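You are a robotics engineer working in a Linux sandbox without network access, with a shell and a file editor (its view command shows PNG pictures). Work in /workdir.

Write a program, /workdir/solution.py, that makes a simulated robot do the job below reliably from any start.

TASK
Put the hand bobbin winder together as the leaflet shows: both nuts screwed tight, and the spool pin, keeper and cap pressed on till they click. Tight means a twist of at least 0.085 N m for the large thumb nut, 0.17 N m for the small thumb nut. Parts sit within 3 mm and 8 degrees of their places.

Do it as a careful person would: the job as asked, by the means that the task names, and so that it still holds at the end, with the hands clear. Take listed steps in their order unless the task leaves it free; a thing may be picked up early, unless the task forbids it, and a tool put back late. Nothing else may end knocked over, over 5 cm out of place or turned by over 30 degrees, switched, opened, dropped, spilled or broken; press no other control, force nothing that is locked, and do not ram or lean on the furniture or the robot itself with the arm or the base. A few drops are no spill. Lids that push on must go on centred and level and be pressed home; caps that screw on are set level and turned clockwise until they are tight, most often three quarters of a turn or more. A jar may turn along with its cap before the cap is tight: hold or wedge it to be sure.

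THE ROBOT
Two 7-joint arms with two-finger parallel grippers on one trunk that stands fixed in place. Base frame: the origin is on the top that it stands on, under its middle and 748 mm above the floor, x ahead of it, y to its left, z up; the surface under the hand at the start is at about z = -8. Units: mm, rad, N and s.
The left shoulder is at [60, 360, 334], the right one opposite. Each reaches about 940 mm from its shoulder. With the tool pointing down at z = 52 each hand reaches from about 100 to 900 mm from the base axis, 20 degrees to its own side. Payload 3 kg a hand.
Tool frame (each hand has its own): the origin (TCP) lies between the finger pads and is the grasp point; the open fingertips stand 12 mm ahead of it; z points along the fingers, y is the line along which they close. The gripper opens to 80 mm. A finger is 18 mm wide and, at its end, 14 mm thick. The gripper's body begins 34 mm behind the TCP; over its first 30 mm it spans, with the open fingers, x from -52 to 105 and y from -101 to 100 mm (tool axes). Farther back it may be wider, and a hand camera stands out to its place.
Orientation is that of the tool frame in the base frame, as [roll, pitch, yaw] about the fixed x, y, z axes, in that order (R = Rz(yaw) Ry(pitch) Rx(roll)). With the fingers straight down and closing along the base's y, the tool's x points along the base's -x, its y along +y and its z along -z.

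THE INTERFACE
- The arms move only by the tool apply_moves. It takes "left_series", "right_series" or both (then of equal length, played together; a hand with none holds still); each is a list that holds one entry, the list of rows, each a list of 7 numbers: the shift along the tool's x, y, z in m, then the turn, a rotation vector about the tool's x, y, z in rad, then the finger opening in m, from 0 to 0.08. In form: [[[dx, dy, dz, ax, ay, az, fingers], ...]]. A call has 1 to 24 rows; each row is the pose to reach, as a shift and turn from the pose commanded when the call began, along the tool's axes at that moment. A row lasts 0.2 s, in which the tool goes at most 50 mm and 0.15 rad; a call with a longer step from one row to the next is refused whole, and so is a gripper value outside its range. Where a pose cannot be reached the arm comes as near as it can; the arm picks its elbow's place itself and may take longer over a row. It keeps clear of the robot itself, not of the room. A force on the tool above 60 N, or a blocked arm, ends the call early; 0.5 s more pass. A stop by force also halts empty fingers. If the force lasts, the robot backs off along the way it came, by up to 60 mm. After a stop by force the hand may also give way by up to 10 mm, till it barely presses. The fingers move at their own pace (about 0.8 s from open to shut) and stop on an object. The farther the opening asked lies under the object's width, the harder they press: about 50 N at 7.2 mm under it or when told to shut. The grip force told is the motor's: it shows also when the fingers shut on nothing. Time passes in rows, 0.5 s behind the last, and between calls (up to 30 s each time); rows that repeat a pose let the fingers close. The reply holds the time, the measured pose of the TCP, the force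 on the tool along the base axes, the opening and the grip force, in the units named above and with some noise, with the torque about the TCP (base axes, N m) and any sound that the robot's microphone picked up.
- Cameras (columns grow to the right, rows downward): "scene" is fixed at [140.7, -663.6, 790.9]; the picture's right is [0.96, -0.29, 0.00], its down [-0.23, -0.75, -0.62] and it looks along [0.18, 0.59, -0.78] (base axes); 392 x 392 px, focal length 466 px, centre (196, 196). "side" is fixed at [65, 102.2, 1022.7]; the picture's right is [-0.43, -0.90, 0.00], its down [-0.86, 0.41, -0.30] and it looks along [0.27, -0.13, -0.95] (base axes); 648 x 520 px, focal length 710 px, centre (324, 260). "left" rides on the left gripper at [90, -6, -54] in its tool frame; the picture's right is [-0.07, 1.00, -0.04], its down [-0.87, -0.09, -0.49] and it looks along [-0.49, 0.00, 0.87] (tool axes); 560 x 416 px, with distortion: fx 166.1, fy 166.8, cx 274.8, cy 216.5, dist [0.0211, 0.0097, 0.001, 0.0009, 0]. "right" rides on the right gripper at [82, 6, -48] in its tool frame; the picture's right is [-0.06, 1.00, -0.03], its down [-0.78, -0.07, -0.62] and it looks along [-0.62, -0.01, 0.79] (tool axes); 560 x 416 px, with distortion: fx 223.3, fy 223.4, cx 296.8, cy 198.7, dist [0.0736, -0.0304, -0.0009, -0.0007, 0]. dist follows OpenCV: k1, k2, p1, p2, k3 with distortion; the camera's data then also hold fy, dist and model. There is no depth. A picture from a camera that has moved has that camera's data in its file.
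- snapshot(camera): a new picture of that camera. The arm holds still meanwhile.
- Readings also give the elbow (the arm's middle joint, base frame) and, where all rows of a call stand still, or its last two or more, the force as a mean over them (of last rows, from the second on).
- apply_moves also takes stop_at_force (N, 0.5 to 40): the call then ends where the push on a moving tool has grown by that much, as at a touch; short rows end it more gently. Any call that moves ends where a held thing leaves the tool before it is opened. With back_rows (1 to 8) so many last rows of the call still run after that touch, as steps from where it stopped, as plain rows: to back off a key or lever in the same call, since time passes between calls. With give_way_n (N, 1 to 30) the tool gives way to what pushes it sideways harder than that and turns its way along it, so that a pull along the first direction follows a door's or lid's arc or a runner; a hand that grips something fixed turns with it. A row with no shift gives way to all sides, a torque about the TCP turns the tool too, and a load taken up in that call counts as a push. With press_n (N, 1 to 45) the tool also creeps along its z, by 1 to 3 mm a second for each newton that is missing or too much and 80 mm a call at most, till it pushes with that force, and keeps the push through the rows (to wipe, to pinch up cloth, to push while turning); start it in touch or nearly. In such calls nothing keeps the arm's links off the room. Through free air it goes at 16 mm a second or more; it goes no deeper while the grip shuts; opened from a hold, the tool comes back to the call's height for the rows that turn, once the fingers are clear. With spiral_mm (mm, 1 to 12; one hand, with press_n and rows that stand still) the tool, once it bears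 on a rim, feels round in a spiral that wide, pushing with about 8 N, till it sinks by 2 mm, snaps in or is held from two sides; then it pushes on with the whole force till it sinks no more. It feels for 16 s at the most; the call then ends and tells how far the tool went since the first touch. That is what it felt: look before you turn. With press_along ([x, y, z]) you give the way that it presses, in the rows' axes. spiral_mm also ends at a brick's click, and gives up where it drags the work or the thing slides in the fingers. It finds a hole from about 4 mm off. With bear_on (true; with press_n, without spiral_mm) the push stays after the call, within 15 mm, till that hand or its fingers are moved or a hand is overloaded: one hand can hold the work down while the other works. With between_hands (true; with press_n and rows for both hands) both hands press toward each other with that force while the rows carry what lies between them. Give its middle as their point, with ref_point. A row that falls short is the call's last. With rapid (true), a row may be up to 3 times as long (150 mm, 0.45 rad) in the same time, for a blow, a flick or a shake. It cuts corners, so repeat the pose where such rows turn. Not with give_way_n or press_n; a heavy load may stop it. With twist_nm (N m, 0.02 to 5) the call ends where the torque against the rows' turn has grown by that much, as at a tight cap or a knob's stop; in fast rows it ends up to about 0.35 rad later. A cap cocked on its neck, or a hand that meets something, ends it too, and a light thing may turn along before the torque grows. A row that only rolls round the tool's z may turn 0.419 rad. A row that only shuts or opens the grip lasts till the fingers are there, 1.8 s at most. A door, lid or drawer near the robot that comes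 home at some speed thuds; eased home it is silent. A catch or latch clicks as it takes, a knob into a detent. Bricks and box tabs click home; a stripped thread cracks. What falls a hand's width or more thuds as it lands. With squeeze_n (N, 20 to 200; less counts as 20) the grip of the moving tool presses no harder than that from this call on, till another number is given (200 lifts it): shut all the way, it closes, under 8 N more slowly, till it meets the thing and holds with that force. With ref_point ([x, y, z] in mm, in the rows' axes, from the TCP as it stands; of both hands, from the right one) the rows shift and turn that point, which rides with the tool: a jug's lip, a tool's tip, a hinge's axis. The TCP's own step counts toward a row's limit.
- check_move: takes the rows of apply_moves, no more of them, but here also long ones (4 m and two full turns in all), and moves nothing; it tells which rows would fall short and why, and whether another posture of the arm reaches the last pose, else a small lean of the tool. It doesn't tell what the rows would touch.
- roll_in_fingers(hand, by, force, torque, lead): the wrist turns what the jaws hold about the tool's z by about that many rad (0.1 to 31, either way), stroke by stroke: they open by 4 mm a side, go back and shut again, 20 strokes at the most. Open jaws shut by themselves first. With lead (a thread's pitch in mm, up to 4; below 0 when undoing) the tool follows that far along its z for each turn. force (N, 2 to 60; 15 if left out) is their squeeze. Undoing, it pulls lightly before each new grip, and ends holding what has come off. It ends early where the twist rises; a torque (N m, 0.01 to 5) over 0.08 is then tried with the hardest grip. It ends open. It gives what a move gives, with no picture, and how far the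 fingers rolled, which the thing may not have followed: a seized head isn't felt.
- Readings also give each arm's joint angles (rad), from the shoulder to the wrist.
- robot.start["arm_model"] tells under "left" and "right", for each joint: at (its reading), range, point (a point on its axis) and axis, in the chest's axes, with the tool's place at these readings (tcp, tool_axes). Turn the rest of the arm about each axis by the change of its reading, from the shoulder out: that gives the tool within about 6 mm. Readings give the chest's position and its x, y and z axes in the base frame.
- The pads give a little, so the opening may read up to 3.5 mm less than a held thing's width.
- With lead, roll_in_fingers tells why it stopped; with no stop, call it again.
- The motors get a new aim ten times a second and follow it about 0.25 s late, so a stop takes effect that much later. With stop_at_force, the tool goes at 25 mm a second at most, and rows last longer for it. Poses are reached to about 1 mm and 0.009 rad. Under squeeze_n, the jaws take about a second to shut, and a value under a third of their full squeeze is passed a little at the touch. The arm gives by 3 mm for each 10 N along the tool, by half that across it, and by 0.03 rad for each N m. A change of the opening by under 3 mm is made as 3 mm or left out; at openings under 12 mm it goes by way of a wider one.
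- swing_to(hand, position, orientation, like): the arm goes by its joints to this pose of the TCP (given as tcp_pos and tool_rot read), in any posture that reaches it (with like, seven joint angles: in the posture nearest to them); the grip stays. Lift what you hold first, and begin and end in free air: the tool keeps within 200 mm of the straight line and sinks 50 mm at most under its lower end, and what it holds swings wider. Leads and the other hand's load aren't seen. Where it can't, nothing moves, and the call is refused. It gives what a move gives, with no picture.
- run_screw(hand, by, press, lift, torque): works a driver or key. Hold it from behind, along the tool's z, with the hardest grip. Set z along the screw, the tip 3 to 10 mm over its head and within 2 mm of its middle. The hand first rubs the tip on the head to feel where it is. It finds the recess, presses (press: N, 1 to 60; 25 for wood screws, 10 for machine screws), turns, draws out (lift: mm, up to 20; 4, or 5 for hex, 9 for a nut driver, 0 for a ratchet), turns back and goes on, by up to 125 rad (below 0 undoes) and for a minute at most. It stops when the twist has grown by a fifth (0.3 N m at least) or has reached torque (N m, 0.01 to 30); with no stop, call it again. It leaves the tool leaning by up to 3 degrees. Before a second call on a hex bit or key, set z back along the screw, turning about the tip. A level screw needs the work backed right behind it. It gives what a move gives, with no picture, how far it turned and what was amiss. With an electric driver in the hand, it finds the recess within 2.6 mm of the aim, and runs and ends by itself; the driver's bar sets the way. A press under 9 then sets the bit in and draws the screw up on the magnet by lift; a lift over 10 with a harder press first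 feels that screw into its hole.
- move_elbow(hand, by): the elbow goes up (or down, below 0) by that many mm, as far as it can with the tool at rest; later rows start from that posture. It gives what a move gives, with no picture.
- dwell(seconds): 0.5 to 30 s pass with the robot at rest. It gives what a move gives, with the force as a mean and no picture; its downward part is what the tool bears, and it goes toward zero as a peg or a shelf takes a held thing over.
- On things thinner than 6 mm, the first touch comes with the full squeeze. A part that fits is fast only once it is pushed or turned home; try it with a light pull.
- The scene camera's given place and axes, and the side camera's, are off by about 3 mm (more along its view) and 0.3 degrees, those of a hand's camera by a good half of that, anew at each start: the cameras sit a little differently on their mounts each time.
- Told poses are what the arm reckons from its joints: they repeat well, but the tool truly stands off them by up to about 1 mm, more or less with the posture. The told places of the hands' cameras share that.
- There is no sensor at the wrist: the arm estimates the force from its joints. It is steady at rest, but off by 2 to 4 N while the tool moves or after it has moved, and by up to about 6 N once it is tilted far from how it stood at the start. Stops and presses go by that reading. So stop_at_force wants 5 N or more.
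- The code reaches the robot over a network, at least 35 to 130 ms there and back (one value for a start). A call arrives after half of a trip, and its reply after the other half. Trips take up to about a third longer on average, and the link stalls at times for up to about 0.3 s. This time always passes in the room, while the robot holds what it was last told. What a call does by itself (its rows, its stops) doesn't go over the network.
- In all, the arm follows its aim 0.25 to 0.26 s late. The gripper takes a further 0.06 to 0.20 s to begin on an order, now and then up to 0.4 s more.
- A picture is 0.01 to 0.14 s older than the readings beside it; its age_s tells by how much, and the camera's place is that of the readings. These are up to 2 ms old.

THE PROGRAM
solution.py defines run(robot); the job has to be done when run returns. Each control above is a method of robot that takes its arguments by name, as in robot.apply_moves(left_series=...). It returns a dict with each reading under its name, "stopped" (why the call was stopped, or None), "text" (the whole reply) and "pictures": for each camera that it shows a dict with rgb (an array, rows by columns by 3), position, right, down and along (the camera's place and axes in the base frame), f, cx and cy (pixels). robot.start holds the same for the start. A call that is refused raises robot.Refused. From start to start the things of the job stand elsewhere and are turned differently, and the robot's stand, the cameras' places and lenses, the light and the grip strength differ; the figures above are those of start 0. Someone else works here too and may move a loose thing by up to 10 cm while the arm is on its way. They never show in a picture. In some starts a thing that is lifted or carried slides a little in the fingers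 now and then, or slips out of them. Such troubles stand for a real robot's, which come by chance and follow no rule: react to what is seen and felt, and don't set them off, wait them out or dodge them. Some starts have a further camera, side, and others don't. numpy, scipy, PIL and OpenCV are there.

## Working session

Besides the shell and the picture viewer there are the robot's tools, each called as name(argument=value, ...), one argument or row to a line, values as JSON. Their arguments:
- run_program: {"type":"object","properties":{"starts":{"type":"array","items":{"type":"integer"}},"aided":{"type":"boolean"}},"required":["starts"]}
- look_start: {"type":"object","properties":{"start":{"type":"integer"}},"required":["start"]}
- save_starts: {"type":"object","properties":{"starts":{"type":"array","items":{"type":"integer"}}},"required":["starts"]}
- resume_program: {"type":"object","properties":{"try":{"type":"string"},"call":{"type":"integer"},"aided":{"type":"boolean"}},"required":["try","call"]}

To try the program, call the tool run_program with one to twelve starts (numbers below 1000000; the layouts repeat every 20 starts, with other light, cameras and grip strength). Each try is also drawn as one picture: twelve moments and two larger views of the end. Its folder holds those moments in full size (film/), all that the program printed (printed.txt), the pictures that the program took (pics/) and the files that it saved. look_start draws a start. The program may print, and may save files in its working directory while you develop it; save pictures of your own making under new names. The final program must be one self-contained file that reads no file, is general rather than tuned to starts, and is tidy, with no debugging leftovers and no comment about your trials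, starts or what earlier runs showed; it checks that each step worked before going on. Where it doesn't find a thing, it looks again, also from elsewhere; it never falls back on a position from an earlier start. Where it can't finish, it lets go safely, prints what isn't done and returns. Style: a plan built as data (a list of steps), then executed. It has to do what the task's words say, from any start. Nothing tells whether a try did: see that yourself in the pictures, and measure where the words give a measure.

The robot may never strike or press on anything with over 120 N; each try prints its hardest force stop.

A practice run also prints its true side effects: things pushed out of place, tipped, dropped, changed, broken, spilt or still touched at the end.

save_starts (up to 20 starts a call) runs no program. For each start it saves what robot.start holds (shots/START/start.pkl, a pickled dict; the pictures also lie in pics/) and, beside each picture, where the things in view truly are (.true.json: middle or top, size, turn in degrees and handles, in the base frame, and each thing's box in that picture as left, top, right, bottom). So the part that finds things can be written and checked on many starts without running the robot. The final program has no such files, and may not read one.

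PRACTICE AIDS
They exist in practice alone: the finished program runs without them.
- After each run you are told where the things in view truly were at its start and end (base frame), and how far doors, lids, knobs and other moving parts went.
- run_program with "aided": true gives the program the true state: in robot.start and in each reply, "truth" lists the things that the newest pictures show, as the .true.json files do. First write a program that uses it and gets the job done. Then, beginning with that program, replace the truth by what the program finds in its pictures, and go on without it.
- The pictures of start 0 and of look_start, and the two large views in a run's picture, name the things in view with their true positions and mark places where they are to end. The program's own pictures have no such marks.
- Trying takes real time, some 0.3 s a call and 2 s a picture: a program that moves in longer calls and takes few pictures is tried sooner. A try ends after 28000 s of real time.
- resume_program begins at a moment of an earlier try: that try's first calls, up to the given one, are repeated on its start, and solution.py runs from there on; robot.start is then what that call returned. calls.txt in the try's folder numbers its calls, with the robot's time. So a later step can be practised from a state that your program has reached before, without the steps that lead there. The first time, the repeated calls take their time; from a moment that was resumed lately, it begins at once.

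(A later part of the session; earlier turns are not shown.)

View /workdir/v/a.png

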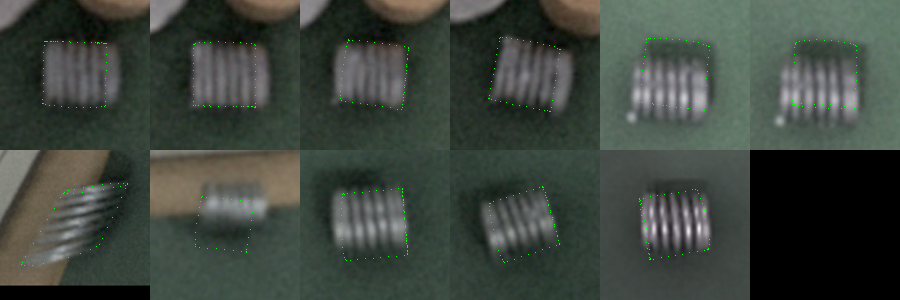

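```bash
cd /workdir && wc -l src/*.py && cat build.sh
```

```text
  161 src/a_kit.py
  200 src/b_vision.py
   72 src/c_search.py
  235 src/d_scene.py
  277 src/e_hand.py
  165 src/f_plan.py
  521 src/g_job.py
   46 src/h_run.py
 1677 total
#!/bin/sh
# ./build.sh        -> final solution.py ; ./build.sh dev [extra.py] -> with the development harness
cd /workdir; cat src/[a-z]_*.py > solution.py
[ "$1" = dev ] && cat tools/dev.py $2 >> solution.py
python3 -m py_compile solution.py && rm -rf __pycache__; wc -l solution.py
```

```bash
cd /workdir && cat src/a_kit.py src/b_vision.py src/c_search.py
```

```text
"""Puts the hand bobbin winder together. Units: mm, rad, N, s."""
import re
from contextlib import suppress
from dataclasses import dataclass, replace
from itertools import islice, product

import cv2
import numpy as np
from scipy.optimize import least_squares
from scipy.spatial.transform import Rotation

# --------------------------------------------------------------------------- the kit
# Shapes are stacks of upright cylinders (radius, bottom, top) at nominal size; one of no
# height is a ring drawn on a face, such as the mouth of a bore. The scale is measured.

PROFILES = {
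    "crank wheel": [(54.6, 1, 11.8), (13, 11.8, 30), (4.2, 30, 30), (50.9, 11.8, 11.8)],
    "large thumb nut": [(14.65, 2.5, 14), (4.2, 14, 14)],
    "drive spindle": [(3, 0, 15.3), (13, 15.3, 24.6), (9, 24.6, 45.7), (3, 45.7, 66)],
    "long-arm bobbin": [(12.4, 0.2, 1.2), (11.6, 1.2, 10.2), (12.4, 10.2, 11.2), (4.1, 11.2, 11.2)],
    "bobbin keeper": [(3.1, 0.8, 0.8), (8, 0.8, 14.3)],
    "tension disc": [(17, 1, 4.9), (4.2, 4.9, 4.9)],
    "tension spring": [(7.2, 1.5, 15.6), (5.6, 15.6, 15.6)],
    "small thumb nut": [(12.55, 4, 14), (3.2, 14, 14)],
    "spool pin": [(3.9, 0, 13), (18.7, 13, 22.7), (3, 22.7, 98.5)],
    "large spool": [(20, 0.5, 62), (3.9, 62, 62)],
    "spool cap": [(16, 1.5, 3), (8.9, 3, 17), (3.1, 17, 17)],
    "holder": [(11, 0.5, 18.5), (4, 18.5, 18.5)],
}
HEIGHT = {name: max(top for _, _, top in rows) for name, rows in PROFILES.items()}
RADIUS = {name: max(r for r, _, _ in rows) for name, rows in PROFILES.items()}
SHAFTS = ("drive spindle", "spool pin")
LONG = (*SHAFTS, "large spool")  # long enough for two hands
# How far the axis of a part that can lie on its side then dips toward its top.
DIP = {"spool pin": 0.205, "drive spindle": 0.19, "spool cap": 0.47, "large spool": 0.0, "bobbin keeper": 0.0,
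       "tension spring": 0.0, "long-arm bobbin": 0.0, "large thumb nut": 0.0, "small thumb nut": 0.0}
# How far a part leans when it is propped up: the pin on its own stub, a flat part on an edge.
PROPPED = {"spool pin": 0.7, "crank wheel": 0.22, "tension disc": 0.25, "long-arm bobbin": 0.25,
           "large thumb nut": 0.25, "small thumb nut": 0.25, "spool cap": 0.25}

# Tints are (log red/green, log blue/green, log brightness), as mean and spread, once the
# camera is balanced on the base plate. A face is the radius and height of what shows from above.
PLATE_COLOUR = (170, 165, 140)
BOARD_SPREAD = 0.1, 0.12, 0.45
PAPER_TINT = (0.0, -0.05, 5.15), (0.06, 0.06, 0.45)
LOOKS = {
    "crank wheel": ((51, 12), (0.85, -0.1, 4.4), (0.3, 0.45, 0.5)),
    "long-arm bobbin": ((12, 11), (-0.63, 0.49, 4.6), (0.3, 0.2, 0.5)),
    "spool cap": ((16, 6), (-0.85, 0.02, 4.4), (0.3, 0.2, 0.5)),
    "bobbin keeper": ((8, 14), (0.59, -0.9, 4.65), (0.2, 0.7, 0.5)),
    "small thumb nut": ((12.5, 14), (0.21, -1.1, 4.5), (0.13, 0.45, 0.5)),
    "large spool": ((20, 62), (0.0, -0.08, 5.4), (0.07, 0.08, 0.4)),
    "tension disc": ((17, 5), (-0.02, -0.03, 5.05), (0.07, 0.07, 0.45)),
    "large thumb nut": ((14.5, 14), (-0.03, 0.0, 4.15), (0.08, 0.08, 0.4)),
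    "spool pin": ((18, 22), (-0.03, -0.01, 4.1), (0.1, 0.1, 1.2)),
    "drive spindle": ((10, 42), (-0.02, -0.02, 4.5), (0.08, 0.08, 0.7)),
    "tension spring": ((7.5, 13), (-0.05, -0.02, 4.4), (0.1, 0.1, 0.9)),
    "holder": ((11, 18), (0.18, -0.35, 5.0), (0.1, 0.2, 0.4)),
}

# The base, in its own frame: x along it toward the wheel, z up from the board.
PLATE_HALF, PLATE_CORNER, PLATE_TOP = (119.7, 65.8), 14.5, 21.0
POSTS = {
    "axle": ((50.0, 4.1), [(11.85, PLATE_TOP, 34.6), (3.9, 34.6, 77.0)]),
    "bush": ((-12.15, -24.95), [(8.65, PLATE_TOP, 35.6), (3.85, 35.6, 35.6)]),
    "stud": ((-80.0, -33.85), [(8.85, PLATE_TOP, 34.6), (2.9, 34.6, 72.7)]),
    "socket": ((-85.0, 34.05), [(10.75, PLATE_TOP, 34.8), (3.95, 34.8, 34.8)]),
}
CRANK_ARM, CRANK_RADIUS, CRANK_TOP = 43.0, 6.5, 37.0
BOARD_THICKNESS, PEG_HEIGHT = 10.0, 12.0
LEAFLET_HALF, LEAFLET_HEIGHT, LEAFLET_LEAN = 210.0, 268.0, 0.48

UP = np.array([0.0, 0.0, 1.0])


class Trouble(Exception):
    """A step did not go as it should."""


def unit(v):
    return v / np.maximum(np.linalg.norm(v, axis=-1, keepdims=True), 1e-9)


def turn(vector):
    return Rotation.from_rotvec(vector).as_matrix()


def wrap(angle):
    return (angle + np.pi) % (2 * np.pi) - np.pi


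def lattice(*axes):
    return np.stack(np.meshgrid(*axes, indexing="ij"), -1).reshape(-1, len(axes))


def stack(profile, x=0.0, y=0.0, z=0.0):
    """Rows (x, y, radius, bottom, top) of a profile that stands at x, y, z."""
    return np.array([(x, y, r, z + low, z + high) for r, low, high in profile], float)


def outer_radius(name, low, high):
    """A part's largest radius between two heights."""
    return max(r for r, bottom, top in PROFILES[name] if bottom < high and top > low)


@dataclass(eq=False)
class Body:
    """A shape at a pose: its foot's place, its axes and its scale."""
    name: str
    pos: np.ndarray
    rot: np.ndarray
    scale: float
    rows: np.ndarray = None

    def __post_init__(self):
        self.pos = np.array(self.pos, float)
        if self.rows is None:
            self.rows = stack(PROFILES[self.name])

    def world(self, points):
        return self.scale * np.asarray(points, float) @ self.rot.T + self.pos

    def local(self, points):
        return (np.asarray(points, float) - self.pos) @ self.rot / self.scale

    def flat(self, places):
        """Places on the work top in the frame of an upright body."""
        return (places[..., :2] - self.pos[:2]) @ self.rot[:2, :2] / self.scale

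    def at(self, height):
        return self.world([0, 0, height])

    @property
    def axis(self):
        return self.rot[:, 2]

    @property
    def middle(self):
        return self.at(HEIGHT[self.name] / 2)

    @property
    def top(self):
        return self.at(HEIGHT[self.name])

    @property
    def lying(self):
        return self.lean > 0.8

    @property
    def lean(self):
        return np.arccos(np.clip(self.axis[2], -1, 1))

    def moved(self, pos, rot):
        """The body, given in a frame at that pose, in the frame's parent."""
        return replace(self, pos=pos + rot @ self.pos, rot=rot @ self.rot)

    def seen_from(self, pos, rot):
        return self.moved(-pos @ rot, rot.T)



# --------------------------------------------------------------------------- pictures

def hand_boxes(opening):
    """Boxes (low corner, high corner) round the palm and the fingers, in the tool frame."""
    boxes = [([-33, -102, -110], [33, 102, -34])]
    for half, inner, outer, back, front in ((9, 0, 15, -6, 12), (10.5, 3, 22, -20, -6), (11.5, 8, 29, -34, -20)):
        for side in (1, -1):
            low, high = sorted((side * (opening / 2 + inner), side * (opening / 2 + outer)))
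            boxes.append(([-half, low, back], [half, high, front]))
    return np.array(boxes, float)


class View:
    """A hand camera's picture, with the camera's and the hand's pose."""

    def __init__(self, picture, tcp, tool, opening, mount_error, gain=1.0, load=None):
        self.rgb = picture["rgb"]
        self.image = (self.rgb * gain).astype(np.float32)
        self.focal = np.array([picture["f"], picture.get("fy", picture["f"])])
        self.centre = np.array([picture["cx"], picture["cy"]])
        self.dist = np.array(picture.get("dist", np.zeros(5)), float)
        self.tcp, self.tool, self.opening, self.load = tcp, tool, opening, load
        u, _, vt = np.linalg.svd(np.array([picture[k] for k in ("right", "down", "along")]).T)
        self.told = np.array(picture["position"], float), u @ vt
        self.correct(mount_error)

    def correct(self, mount_error):
        """The error is a shift in the tool frame and a turn in hundredths of a radian."""
        self.pos = self.told[0] + self.tool @ mount_error[:3]
        self.axes = self.told[1] @ turn(mount_error[3:] / 100)

    def project(self, points):
        d = (points - self.pos) @ self.axes
        depth = np.maximum(d[..., 2], 1e-3)
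        x, y = d[..., 0] / depth, d[..., 1] / depth
        k1, k2, p1, p2, k3 = self.dist
        r2 = np.minimum(x * x + y * y, 3.5)
        k = 1 + r2 * (k1 + r2 * (k2 + r2 * k3))
        bent = [x * k + 2 * p1 * x * y + p2 * (r2 + 2 * x * x),
                y * k + 2 * p2 * x * y + p1 * (r2 + 2 * y * y)]
        return np.clip(np.stack(bent, -1) * self.focal + self.centre, -1e4, 1e4)

    def sample(self, pixels, image=None, how=cv2.INTER_LINEAR):
        pixels = pixels.astype(np.float32)
        return cv2.remap(self.image if image is None else image, pixels[..., 0], pixels[..., 1],
                         how, borderMode=cv2.BORDER_REPLICATE)

    def sees(self, points):
        """Which points lie in the picture and are not hidden by the hand."""
        pixels = self.project(points)
        size = np.array(self.rgb.shape[1::-1])
        seen = ((pixels > 3) & (pixels < size - 4)).all(-1)
        seen &= unit(points - self.pos) @ self.axes[:, 2] > 0.48
        eye = (self.pos - self.tcp) @ self.tool
        rays = (points - self.pos) @ self.tool + 1e-9
        for low, high in hand_boxes(self.opening):
            a, b = (low - 1.3 - eye) / rays, (high + 1.3 - eye) / rays
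            enter, leave = np.minimum(a, b).max(-1), np.maximum(a, b).min(-1)
            seen &= ~((enter < leave) & (enter < 1) & (leave > 0))
        return seen


def hidden(eye, points, rows):
    """Which points the cylinders hide from the eye; all in the cylinders' frame."""
    ray = eye - points + 1e-9
    covered = np.zeros(len(points), bool)
    a = (ray[:, :2] ** 2).sum(1)
    for x, y, r, low, high in rows[rows[:, 4] > rows[:, 3]]:
        off = points[:, :2] - (x, y)
        b = (off * ray[:, :2]).sum(1)
        root = np.sqrt(np.maximum(b * b - a * ((off ** 2).sum(1) - (r - 0.15) ** 2), 0))
        u, w = (low + 0.05 - points[:, 2]) / ray[:, 2], (high - 0.05 - points[:, 2]) / ray[:, 2]
        enter = np.maximum((-b - root) / a, np.minimum(u, w))
        leave = np.minimum((-b + root) / a, np.maximum(u, w))
        covered |= (enter < leave) & (leave > 0) & (enter < 1)
    return covered


def plate_rim(step=4.0):
    """Points and tangents round the top of the base plate."""
    half = np.array(PLATE_HALF)
    points, tangents = [], []
    for quarter in range(4):
        out = np.round([np.cos(quarter * np.pi / 2), np.sin(quarter * np.pi / 2)])
        along = np.array([-out[1], out[0]])
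        reach = abs(along @ half) - PLATE_CORNER
        for t in np.arange(-reach, reach, step):
            points.append([*(out * half + t * along), PLATE_TOP])
            tangents.append([*along, 0])
        for angle in (quarter + np.linspace(0.1, 0.9, 5)) * np.pi / 2:
            out = np.array([np.cos(angle), np.sin(angle)])
            points.append([*(np.sign(out) * (half - PLATE_CORNER) + PLATE_CORNER * out), PLATE_TOP])
            tangents.append([-out[1], out[0], 0])
    return np.array(points), np.array(tangents)


PLATE_RIM = plate_rim()


def outline(body, view, others=()):
    """Points and tangents, in the body's frame, of those of its edges that the view shows."""
    eye = body.local(view.pos)
    points, tangents = ([PLATE_RIM[0]], [PLATE_RIM[1]]) if body.name == "base" else ([], [])
    for x, y, r, low, high in body.rows:
        distance = np.linalg.norm(eye - (x, y, high))
        step = 2.5 * distance / view.focal[0]
        angle = np.linspace(0, 2 * np.pi, int(np.clip(2 * np.pi * r / step, 8, 90)), endpoint=False)
        for z in {low, high}:
            points.append(np.c_[x + r * np.cos(angle), y + r * np.sin(angle), np.full_like(angle, z)])
            tangents.append(np.c_[-np.sin(angle), np.cos(angle), np.zeros_like(angle)])
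        aside = np.hypot(eye[0] - x, eye[1] - y)
        count = int((high - low) / step * aside / distance)
        if aside > r and count:
            z = low + (np.arange(count) + 0.5) / count * (high - low)
            for side in (1, -1):
                a = np.arctan2(eye[1] - y, eye[0] - x) + side * np.arccos(r / aside)
                points.append(np.c_[np.tile([x + r * np.cos(a), y + r * np.sin(a)], (count, 1)), z])
                tangents.append(np.tile(UP, (count, 1)))
    points, tangents = np.vstack(points), np.vstack(tangents)
    placed = body.world(points)
    seen = view.sees(placed) & ~hidden(eye, points, body.rows)
    for other in [*others, view.load] if view.load and view.load.name != body.name else others:
        seen &= ~hidden(other.local(view.pos), other.local(placed), other.rows)
    return points[seen], tangents[seen]


def edge_normals(body, view, points, tangents):
    pixels = view.project(body.world(points))
    along = unit(view.project(body.world(points + 0.2 * tangents)) - pixels)
    return pixels, np.c_[-along[:, 1], along[:, 0]]


def find_edges(view, pixels, normals, reach):
    """For each pixel, how far along its normal the picture has an edge, and how clear it is."""
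    steps = np.arange(-reach - 1.5, reach + 1.51, 0.5)
    line = pixels[:, None] + steps[None, :, None] * normals[:, None]
    along = (normals[:, ::-1] * (1, -1))[:, None]
    colour = sum(view.sample(line + k * along, how=cv2.INTER_CUBIC) for k in (-1, 0, 1)) / 3
    slope = np.linalg.norm(colour[:, 2:] - colour[:, :-2], axis=-1)
    slope /= colour.mean((1, 2))[:, None] + 40
    before, here, after, steps = slope[:, :-2], slope[:, 1:-1], slope[:, 2:], steps[2:-2]
    merit = ((here >= before) & (here > after)) * np.sqrt(here) * np.exp(-0.72 * (steps / reach) ** 2)
    best = np.arange(len(pixels)), merit.argmax(1)
    bend = np.minimum(before[best] - 2 * here[best] + after[best], -1e-9)
    offset = steps[best[1]] + np.clip(0.25 * (before[best] - after[best]) / bend, -0.25, 0.25)
    return offset, np.clip((here[best] - 0.025) / 0.09, 0, 1) * (merit[best] > 0)


def shifted(body, change):
    """The body after a shift, a turn about its middle (rad / 100) and a growth (percent)."""
    middle = np.array([0, 0, (body.rows[:, 3].min() + body.rows[:, 4].max()) / 2])
    rot = turn(change[3:6] / 100) @ body.rot
    pos = body.world(middle) + change[:3] - body.scale * rot @ middle
    return replace(body, pos=pos, rot=rot, scale=body.scale * (1 + change[6] / 100))


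def fit(body, views, shift, lean=(0, 0, 0), growth=0, reaches=(4, 2.5, 1.5), others=(), mount=None):
    """Moves the body till its outline lies on the pictures' edges.

    shift (mm), lean (rad) and growth (percent) tell how far it may be off. A camera's mount
    error, if given, is refined in place. Returns the body and the share of its outline found.
    """
    spread = np.r_[shift, 100 * np.array(lean), growth, [3, 3, 3, 0.4, 0.4, 0.4]]
    spread[7:] *= mount is not None
    free = spread > 0
    change = np.r_[np.zeros(7), np.zeros(6) if mount is None else mount]

    def adopt(values):
        change[free] = values
        if mount is not None:
            mount[:] = change[7:]
            for view in views:
                view.correct(mount)
        return shifted(body, change)

    def misfit(values):
        moved = adopt(values)
        gaps = np.concatenate([((view.project(moved.world(points)) - found) * normals).sum(1) * clear
                               for view, points, found, normals, clear in matches])
        softened = np.sign(gaps) * softness * np.sqrt(np.log1p((gaps / softness) ** 2))
        return np.r_[softened, 0.7 * values / spread[free]]

    moved = adopt(change[free])
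    for reach in reaches:
        matches, softness = [], reach / 4
        for view in views:
            points, tangents = outline(moved, view, others)
            if len(points):
                pixels, normals = edge_normals(moved, view, points, tangents)
                offset, clear = find_edges(view, pixels, normals, reach)
                matches.append((view, points, pixels + offset[:, None] * normals, normals, clear))
        if not matches:
            return moved, 0.0
        moved = adopt(least_squares(misfit, change[free], method="lm", diff_step=None,
                                    max_nfev=6 * (free.sum() + 1)).x)
    found = [clear * (abs(((view.project(moved.world(points)) - found) * normals).sum(1)) < 0.8)
             for view, points, found, normals, clear in matches]
    return moved, float(np.concatenate(found).mean())


# --------------------------------------------------------------------------- searching

def likeness(tints, mean, spread):
    """From 0 to 1. It counts little if a strong colour comes out stronger still."""
    off = (tints - mean) / spread
    off = np.where((np.abs(mean) > (0.4, 0.4, np.inf)) & (off * mean > 0), off / 4, off)
    return np.exp(-0.5 * (off ** 2).sum(-1)).astype(np.float32)


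def tint(rgb):
    red, green, blue = np.moveaxis(np.log(rgb + 8), -1, 0)
    return np.stack([red - green, blue - green, (red + green + blue) / 3], -1)


class Chart:
    """Several views merged into a map of the work top, as seen from straight above."""
    PITCH = 2.0

    def __init__(self, views, low=(130, -620), high=(700, 620)):
        self.views = views
        self.grid = np.stack(np.meshgrid(*map(np.arange, low, high, [self.PITCH] * 2), indexing="ij"), -1)
        coarse = np.pad(self.grid[2::4, 2::4], ((0, 0), (0, 0), (0, 1)), constant_values=15)
        seen = sum(view.sees(coarse) for view in views).astype(np.uint8)
        seen = cv2.erode(cv2.dilate(seen, None, iterations=2), None, iterations=4)
        self.covered = cv2.resize(seen, self.grid.shape[1::-1]) >= 2

    def tints(self, height):
        """The map on which things at that height are sharp. Steep views count the most."""
        points = np.dstack([self.grid, np.broadcast_to(height, self.grid.shape[:2])])
        coarse = points[2::4, 2::4]
        total, weights = 0.0, 1e-9
        for view in self.views:
            weight = cv2.erode(view.sees(coarse) * unit(view.pos - coarse)[..., 2] ** 8, None)
            weight = cv2.resize(weight, points.shape[1::-1])[..., None]
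            total, weights = total + weight * tint(view.sample(view.project(points))), weights + weight
        return total / weights

    def matches(self, values, shape, headings=(0.0,), count=1, allowed=True):
        """Where a flat shape stands out best on a map: a list of (contrast, place, heading).

        shape(u, v) tells which points lie inside, with u along its heading.
        """
        x, y = np.mgrid[-120:121, -120:121] * self.PITCH
        contrasts = []
        for heading in headings:
            cos, sin = np.cos(heading), np.sin(heading)
            inside = shape(x * cos + y * sin, y * cos - x * sin).astype(np.float32)
            around = cv2.dilate(inside, cv2.getStructuringElement(cv2.MORPH_ELLIPSE, (9, 9))) - inside
            cut = np.argwhere(around + around[::-1, ::-1]).min()
            kernel = (inside / inside.sum() - around / around.sum())[cut:-cut, cut:-cut]
            contrasts.append(cv2.filter2D(values.astype(np.float32), -1, kernel))
        best, which = np.max(contrasts, 0), np.argmax(contrasts, 0)
        peaks = np.argwhere((best >= cv2.dilate(best, np.ones((13, 13)))) & allowed)
        peaks = peaks[np.argsort(-best[tuple(peaks.T)])[:count]]
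        return [(best[i, j], self.grid[i, j], headings[which[i, j]]) for i, j in peaks]


def find_base(views):
    """The base, as the bright plate whose rim and posts fit best; None if it isn't in view."""
    chart = Chart(views, (130, -400), (620, 400))
    brightness = chart.tints(PLATE_TOP)[..., 2]
    brightness[brightness < 1] = np.median(brightness[brightness >= 1])
    rows = np.vstack([stack(profile, *place) for place, profile in POSTS.values()])
    spots = chart.matches(brightness, lambda u, v: (abs(u) < PLATE_HALF[0]) & (abs(v) < PLATE_HALF[1]),
                          np.arange(0, np.pi, 0.07), count=2)
    fits = [fit(Body("base", [*place, 0], turn([0, 0, heading + flip]), 0.97, rows), views,
                (8, 8, 12), (0, 0, 0.1), 4, (10, 6, 4, 2.5, 1.5))
            for _, place, heading in spots for flip in (0, np.pi)]
    base, share = max(fits, key=lambda result: result[1])
    return base if share > 0.5 else None
```

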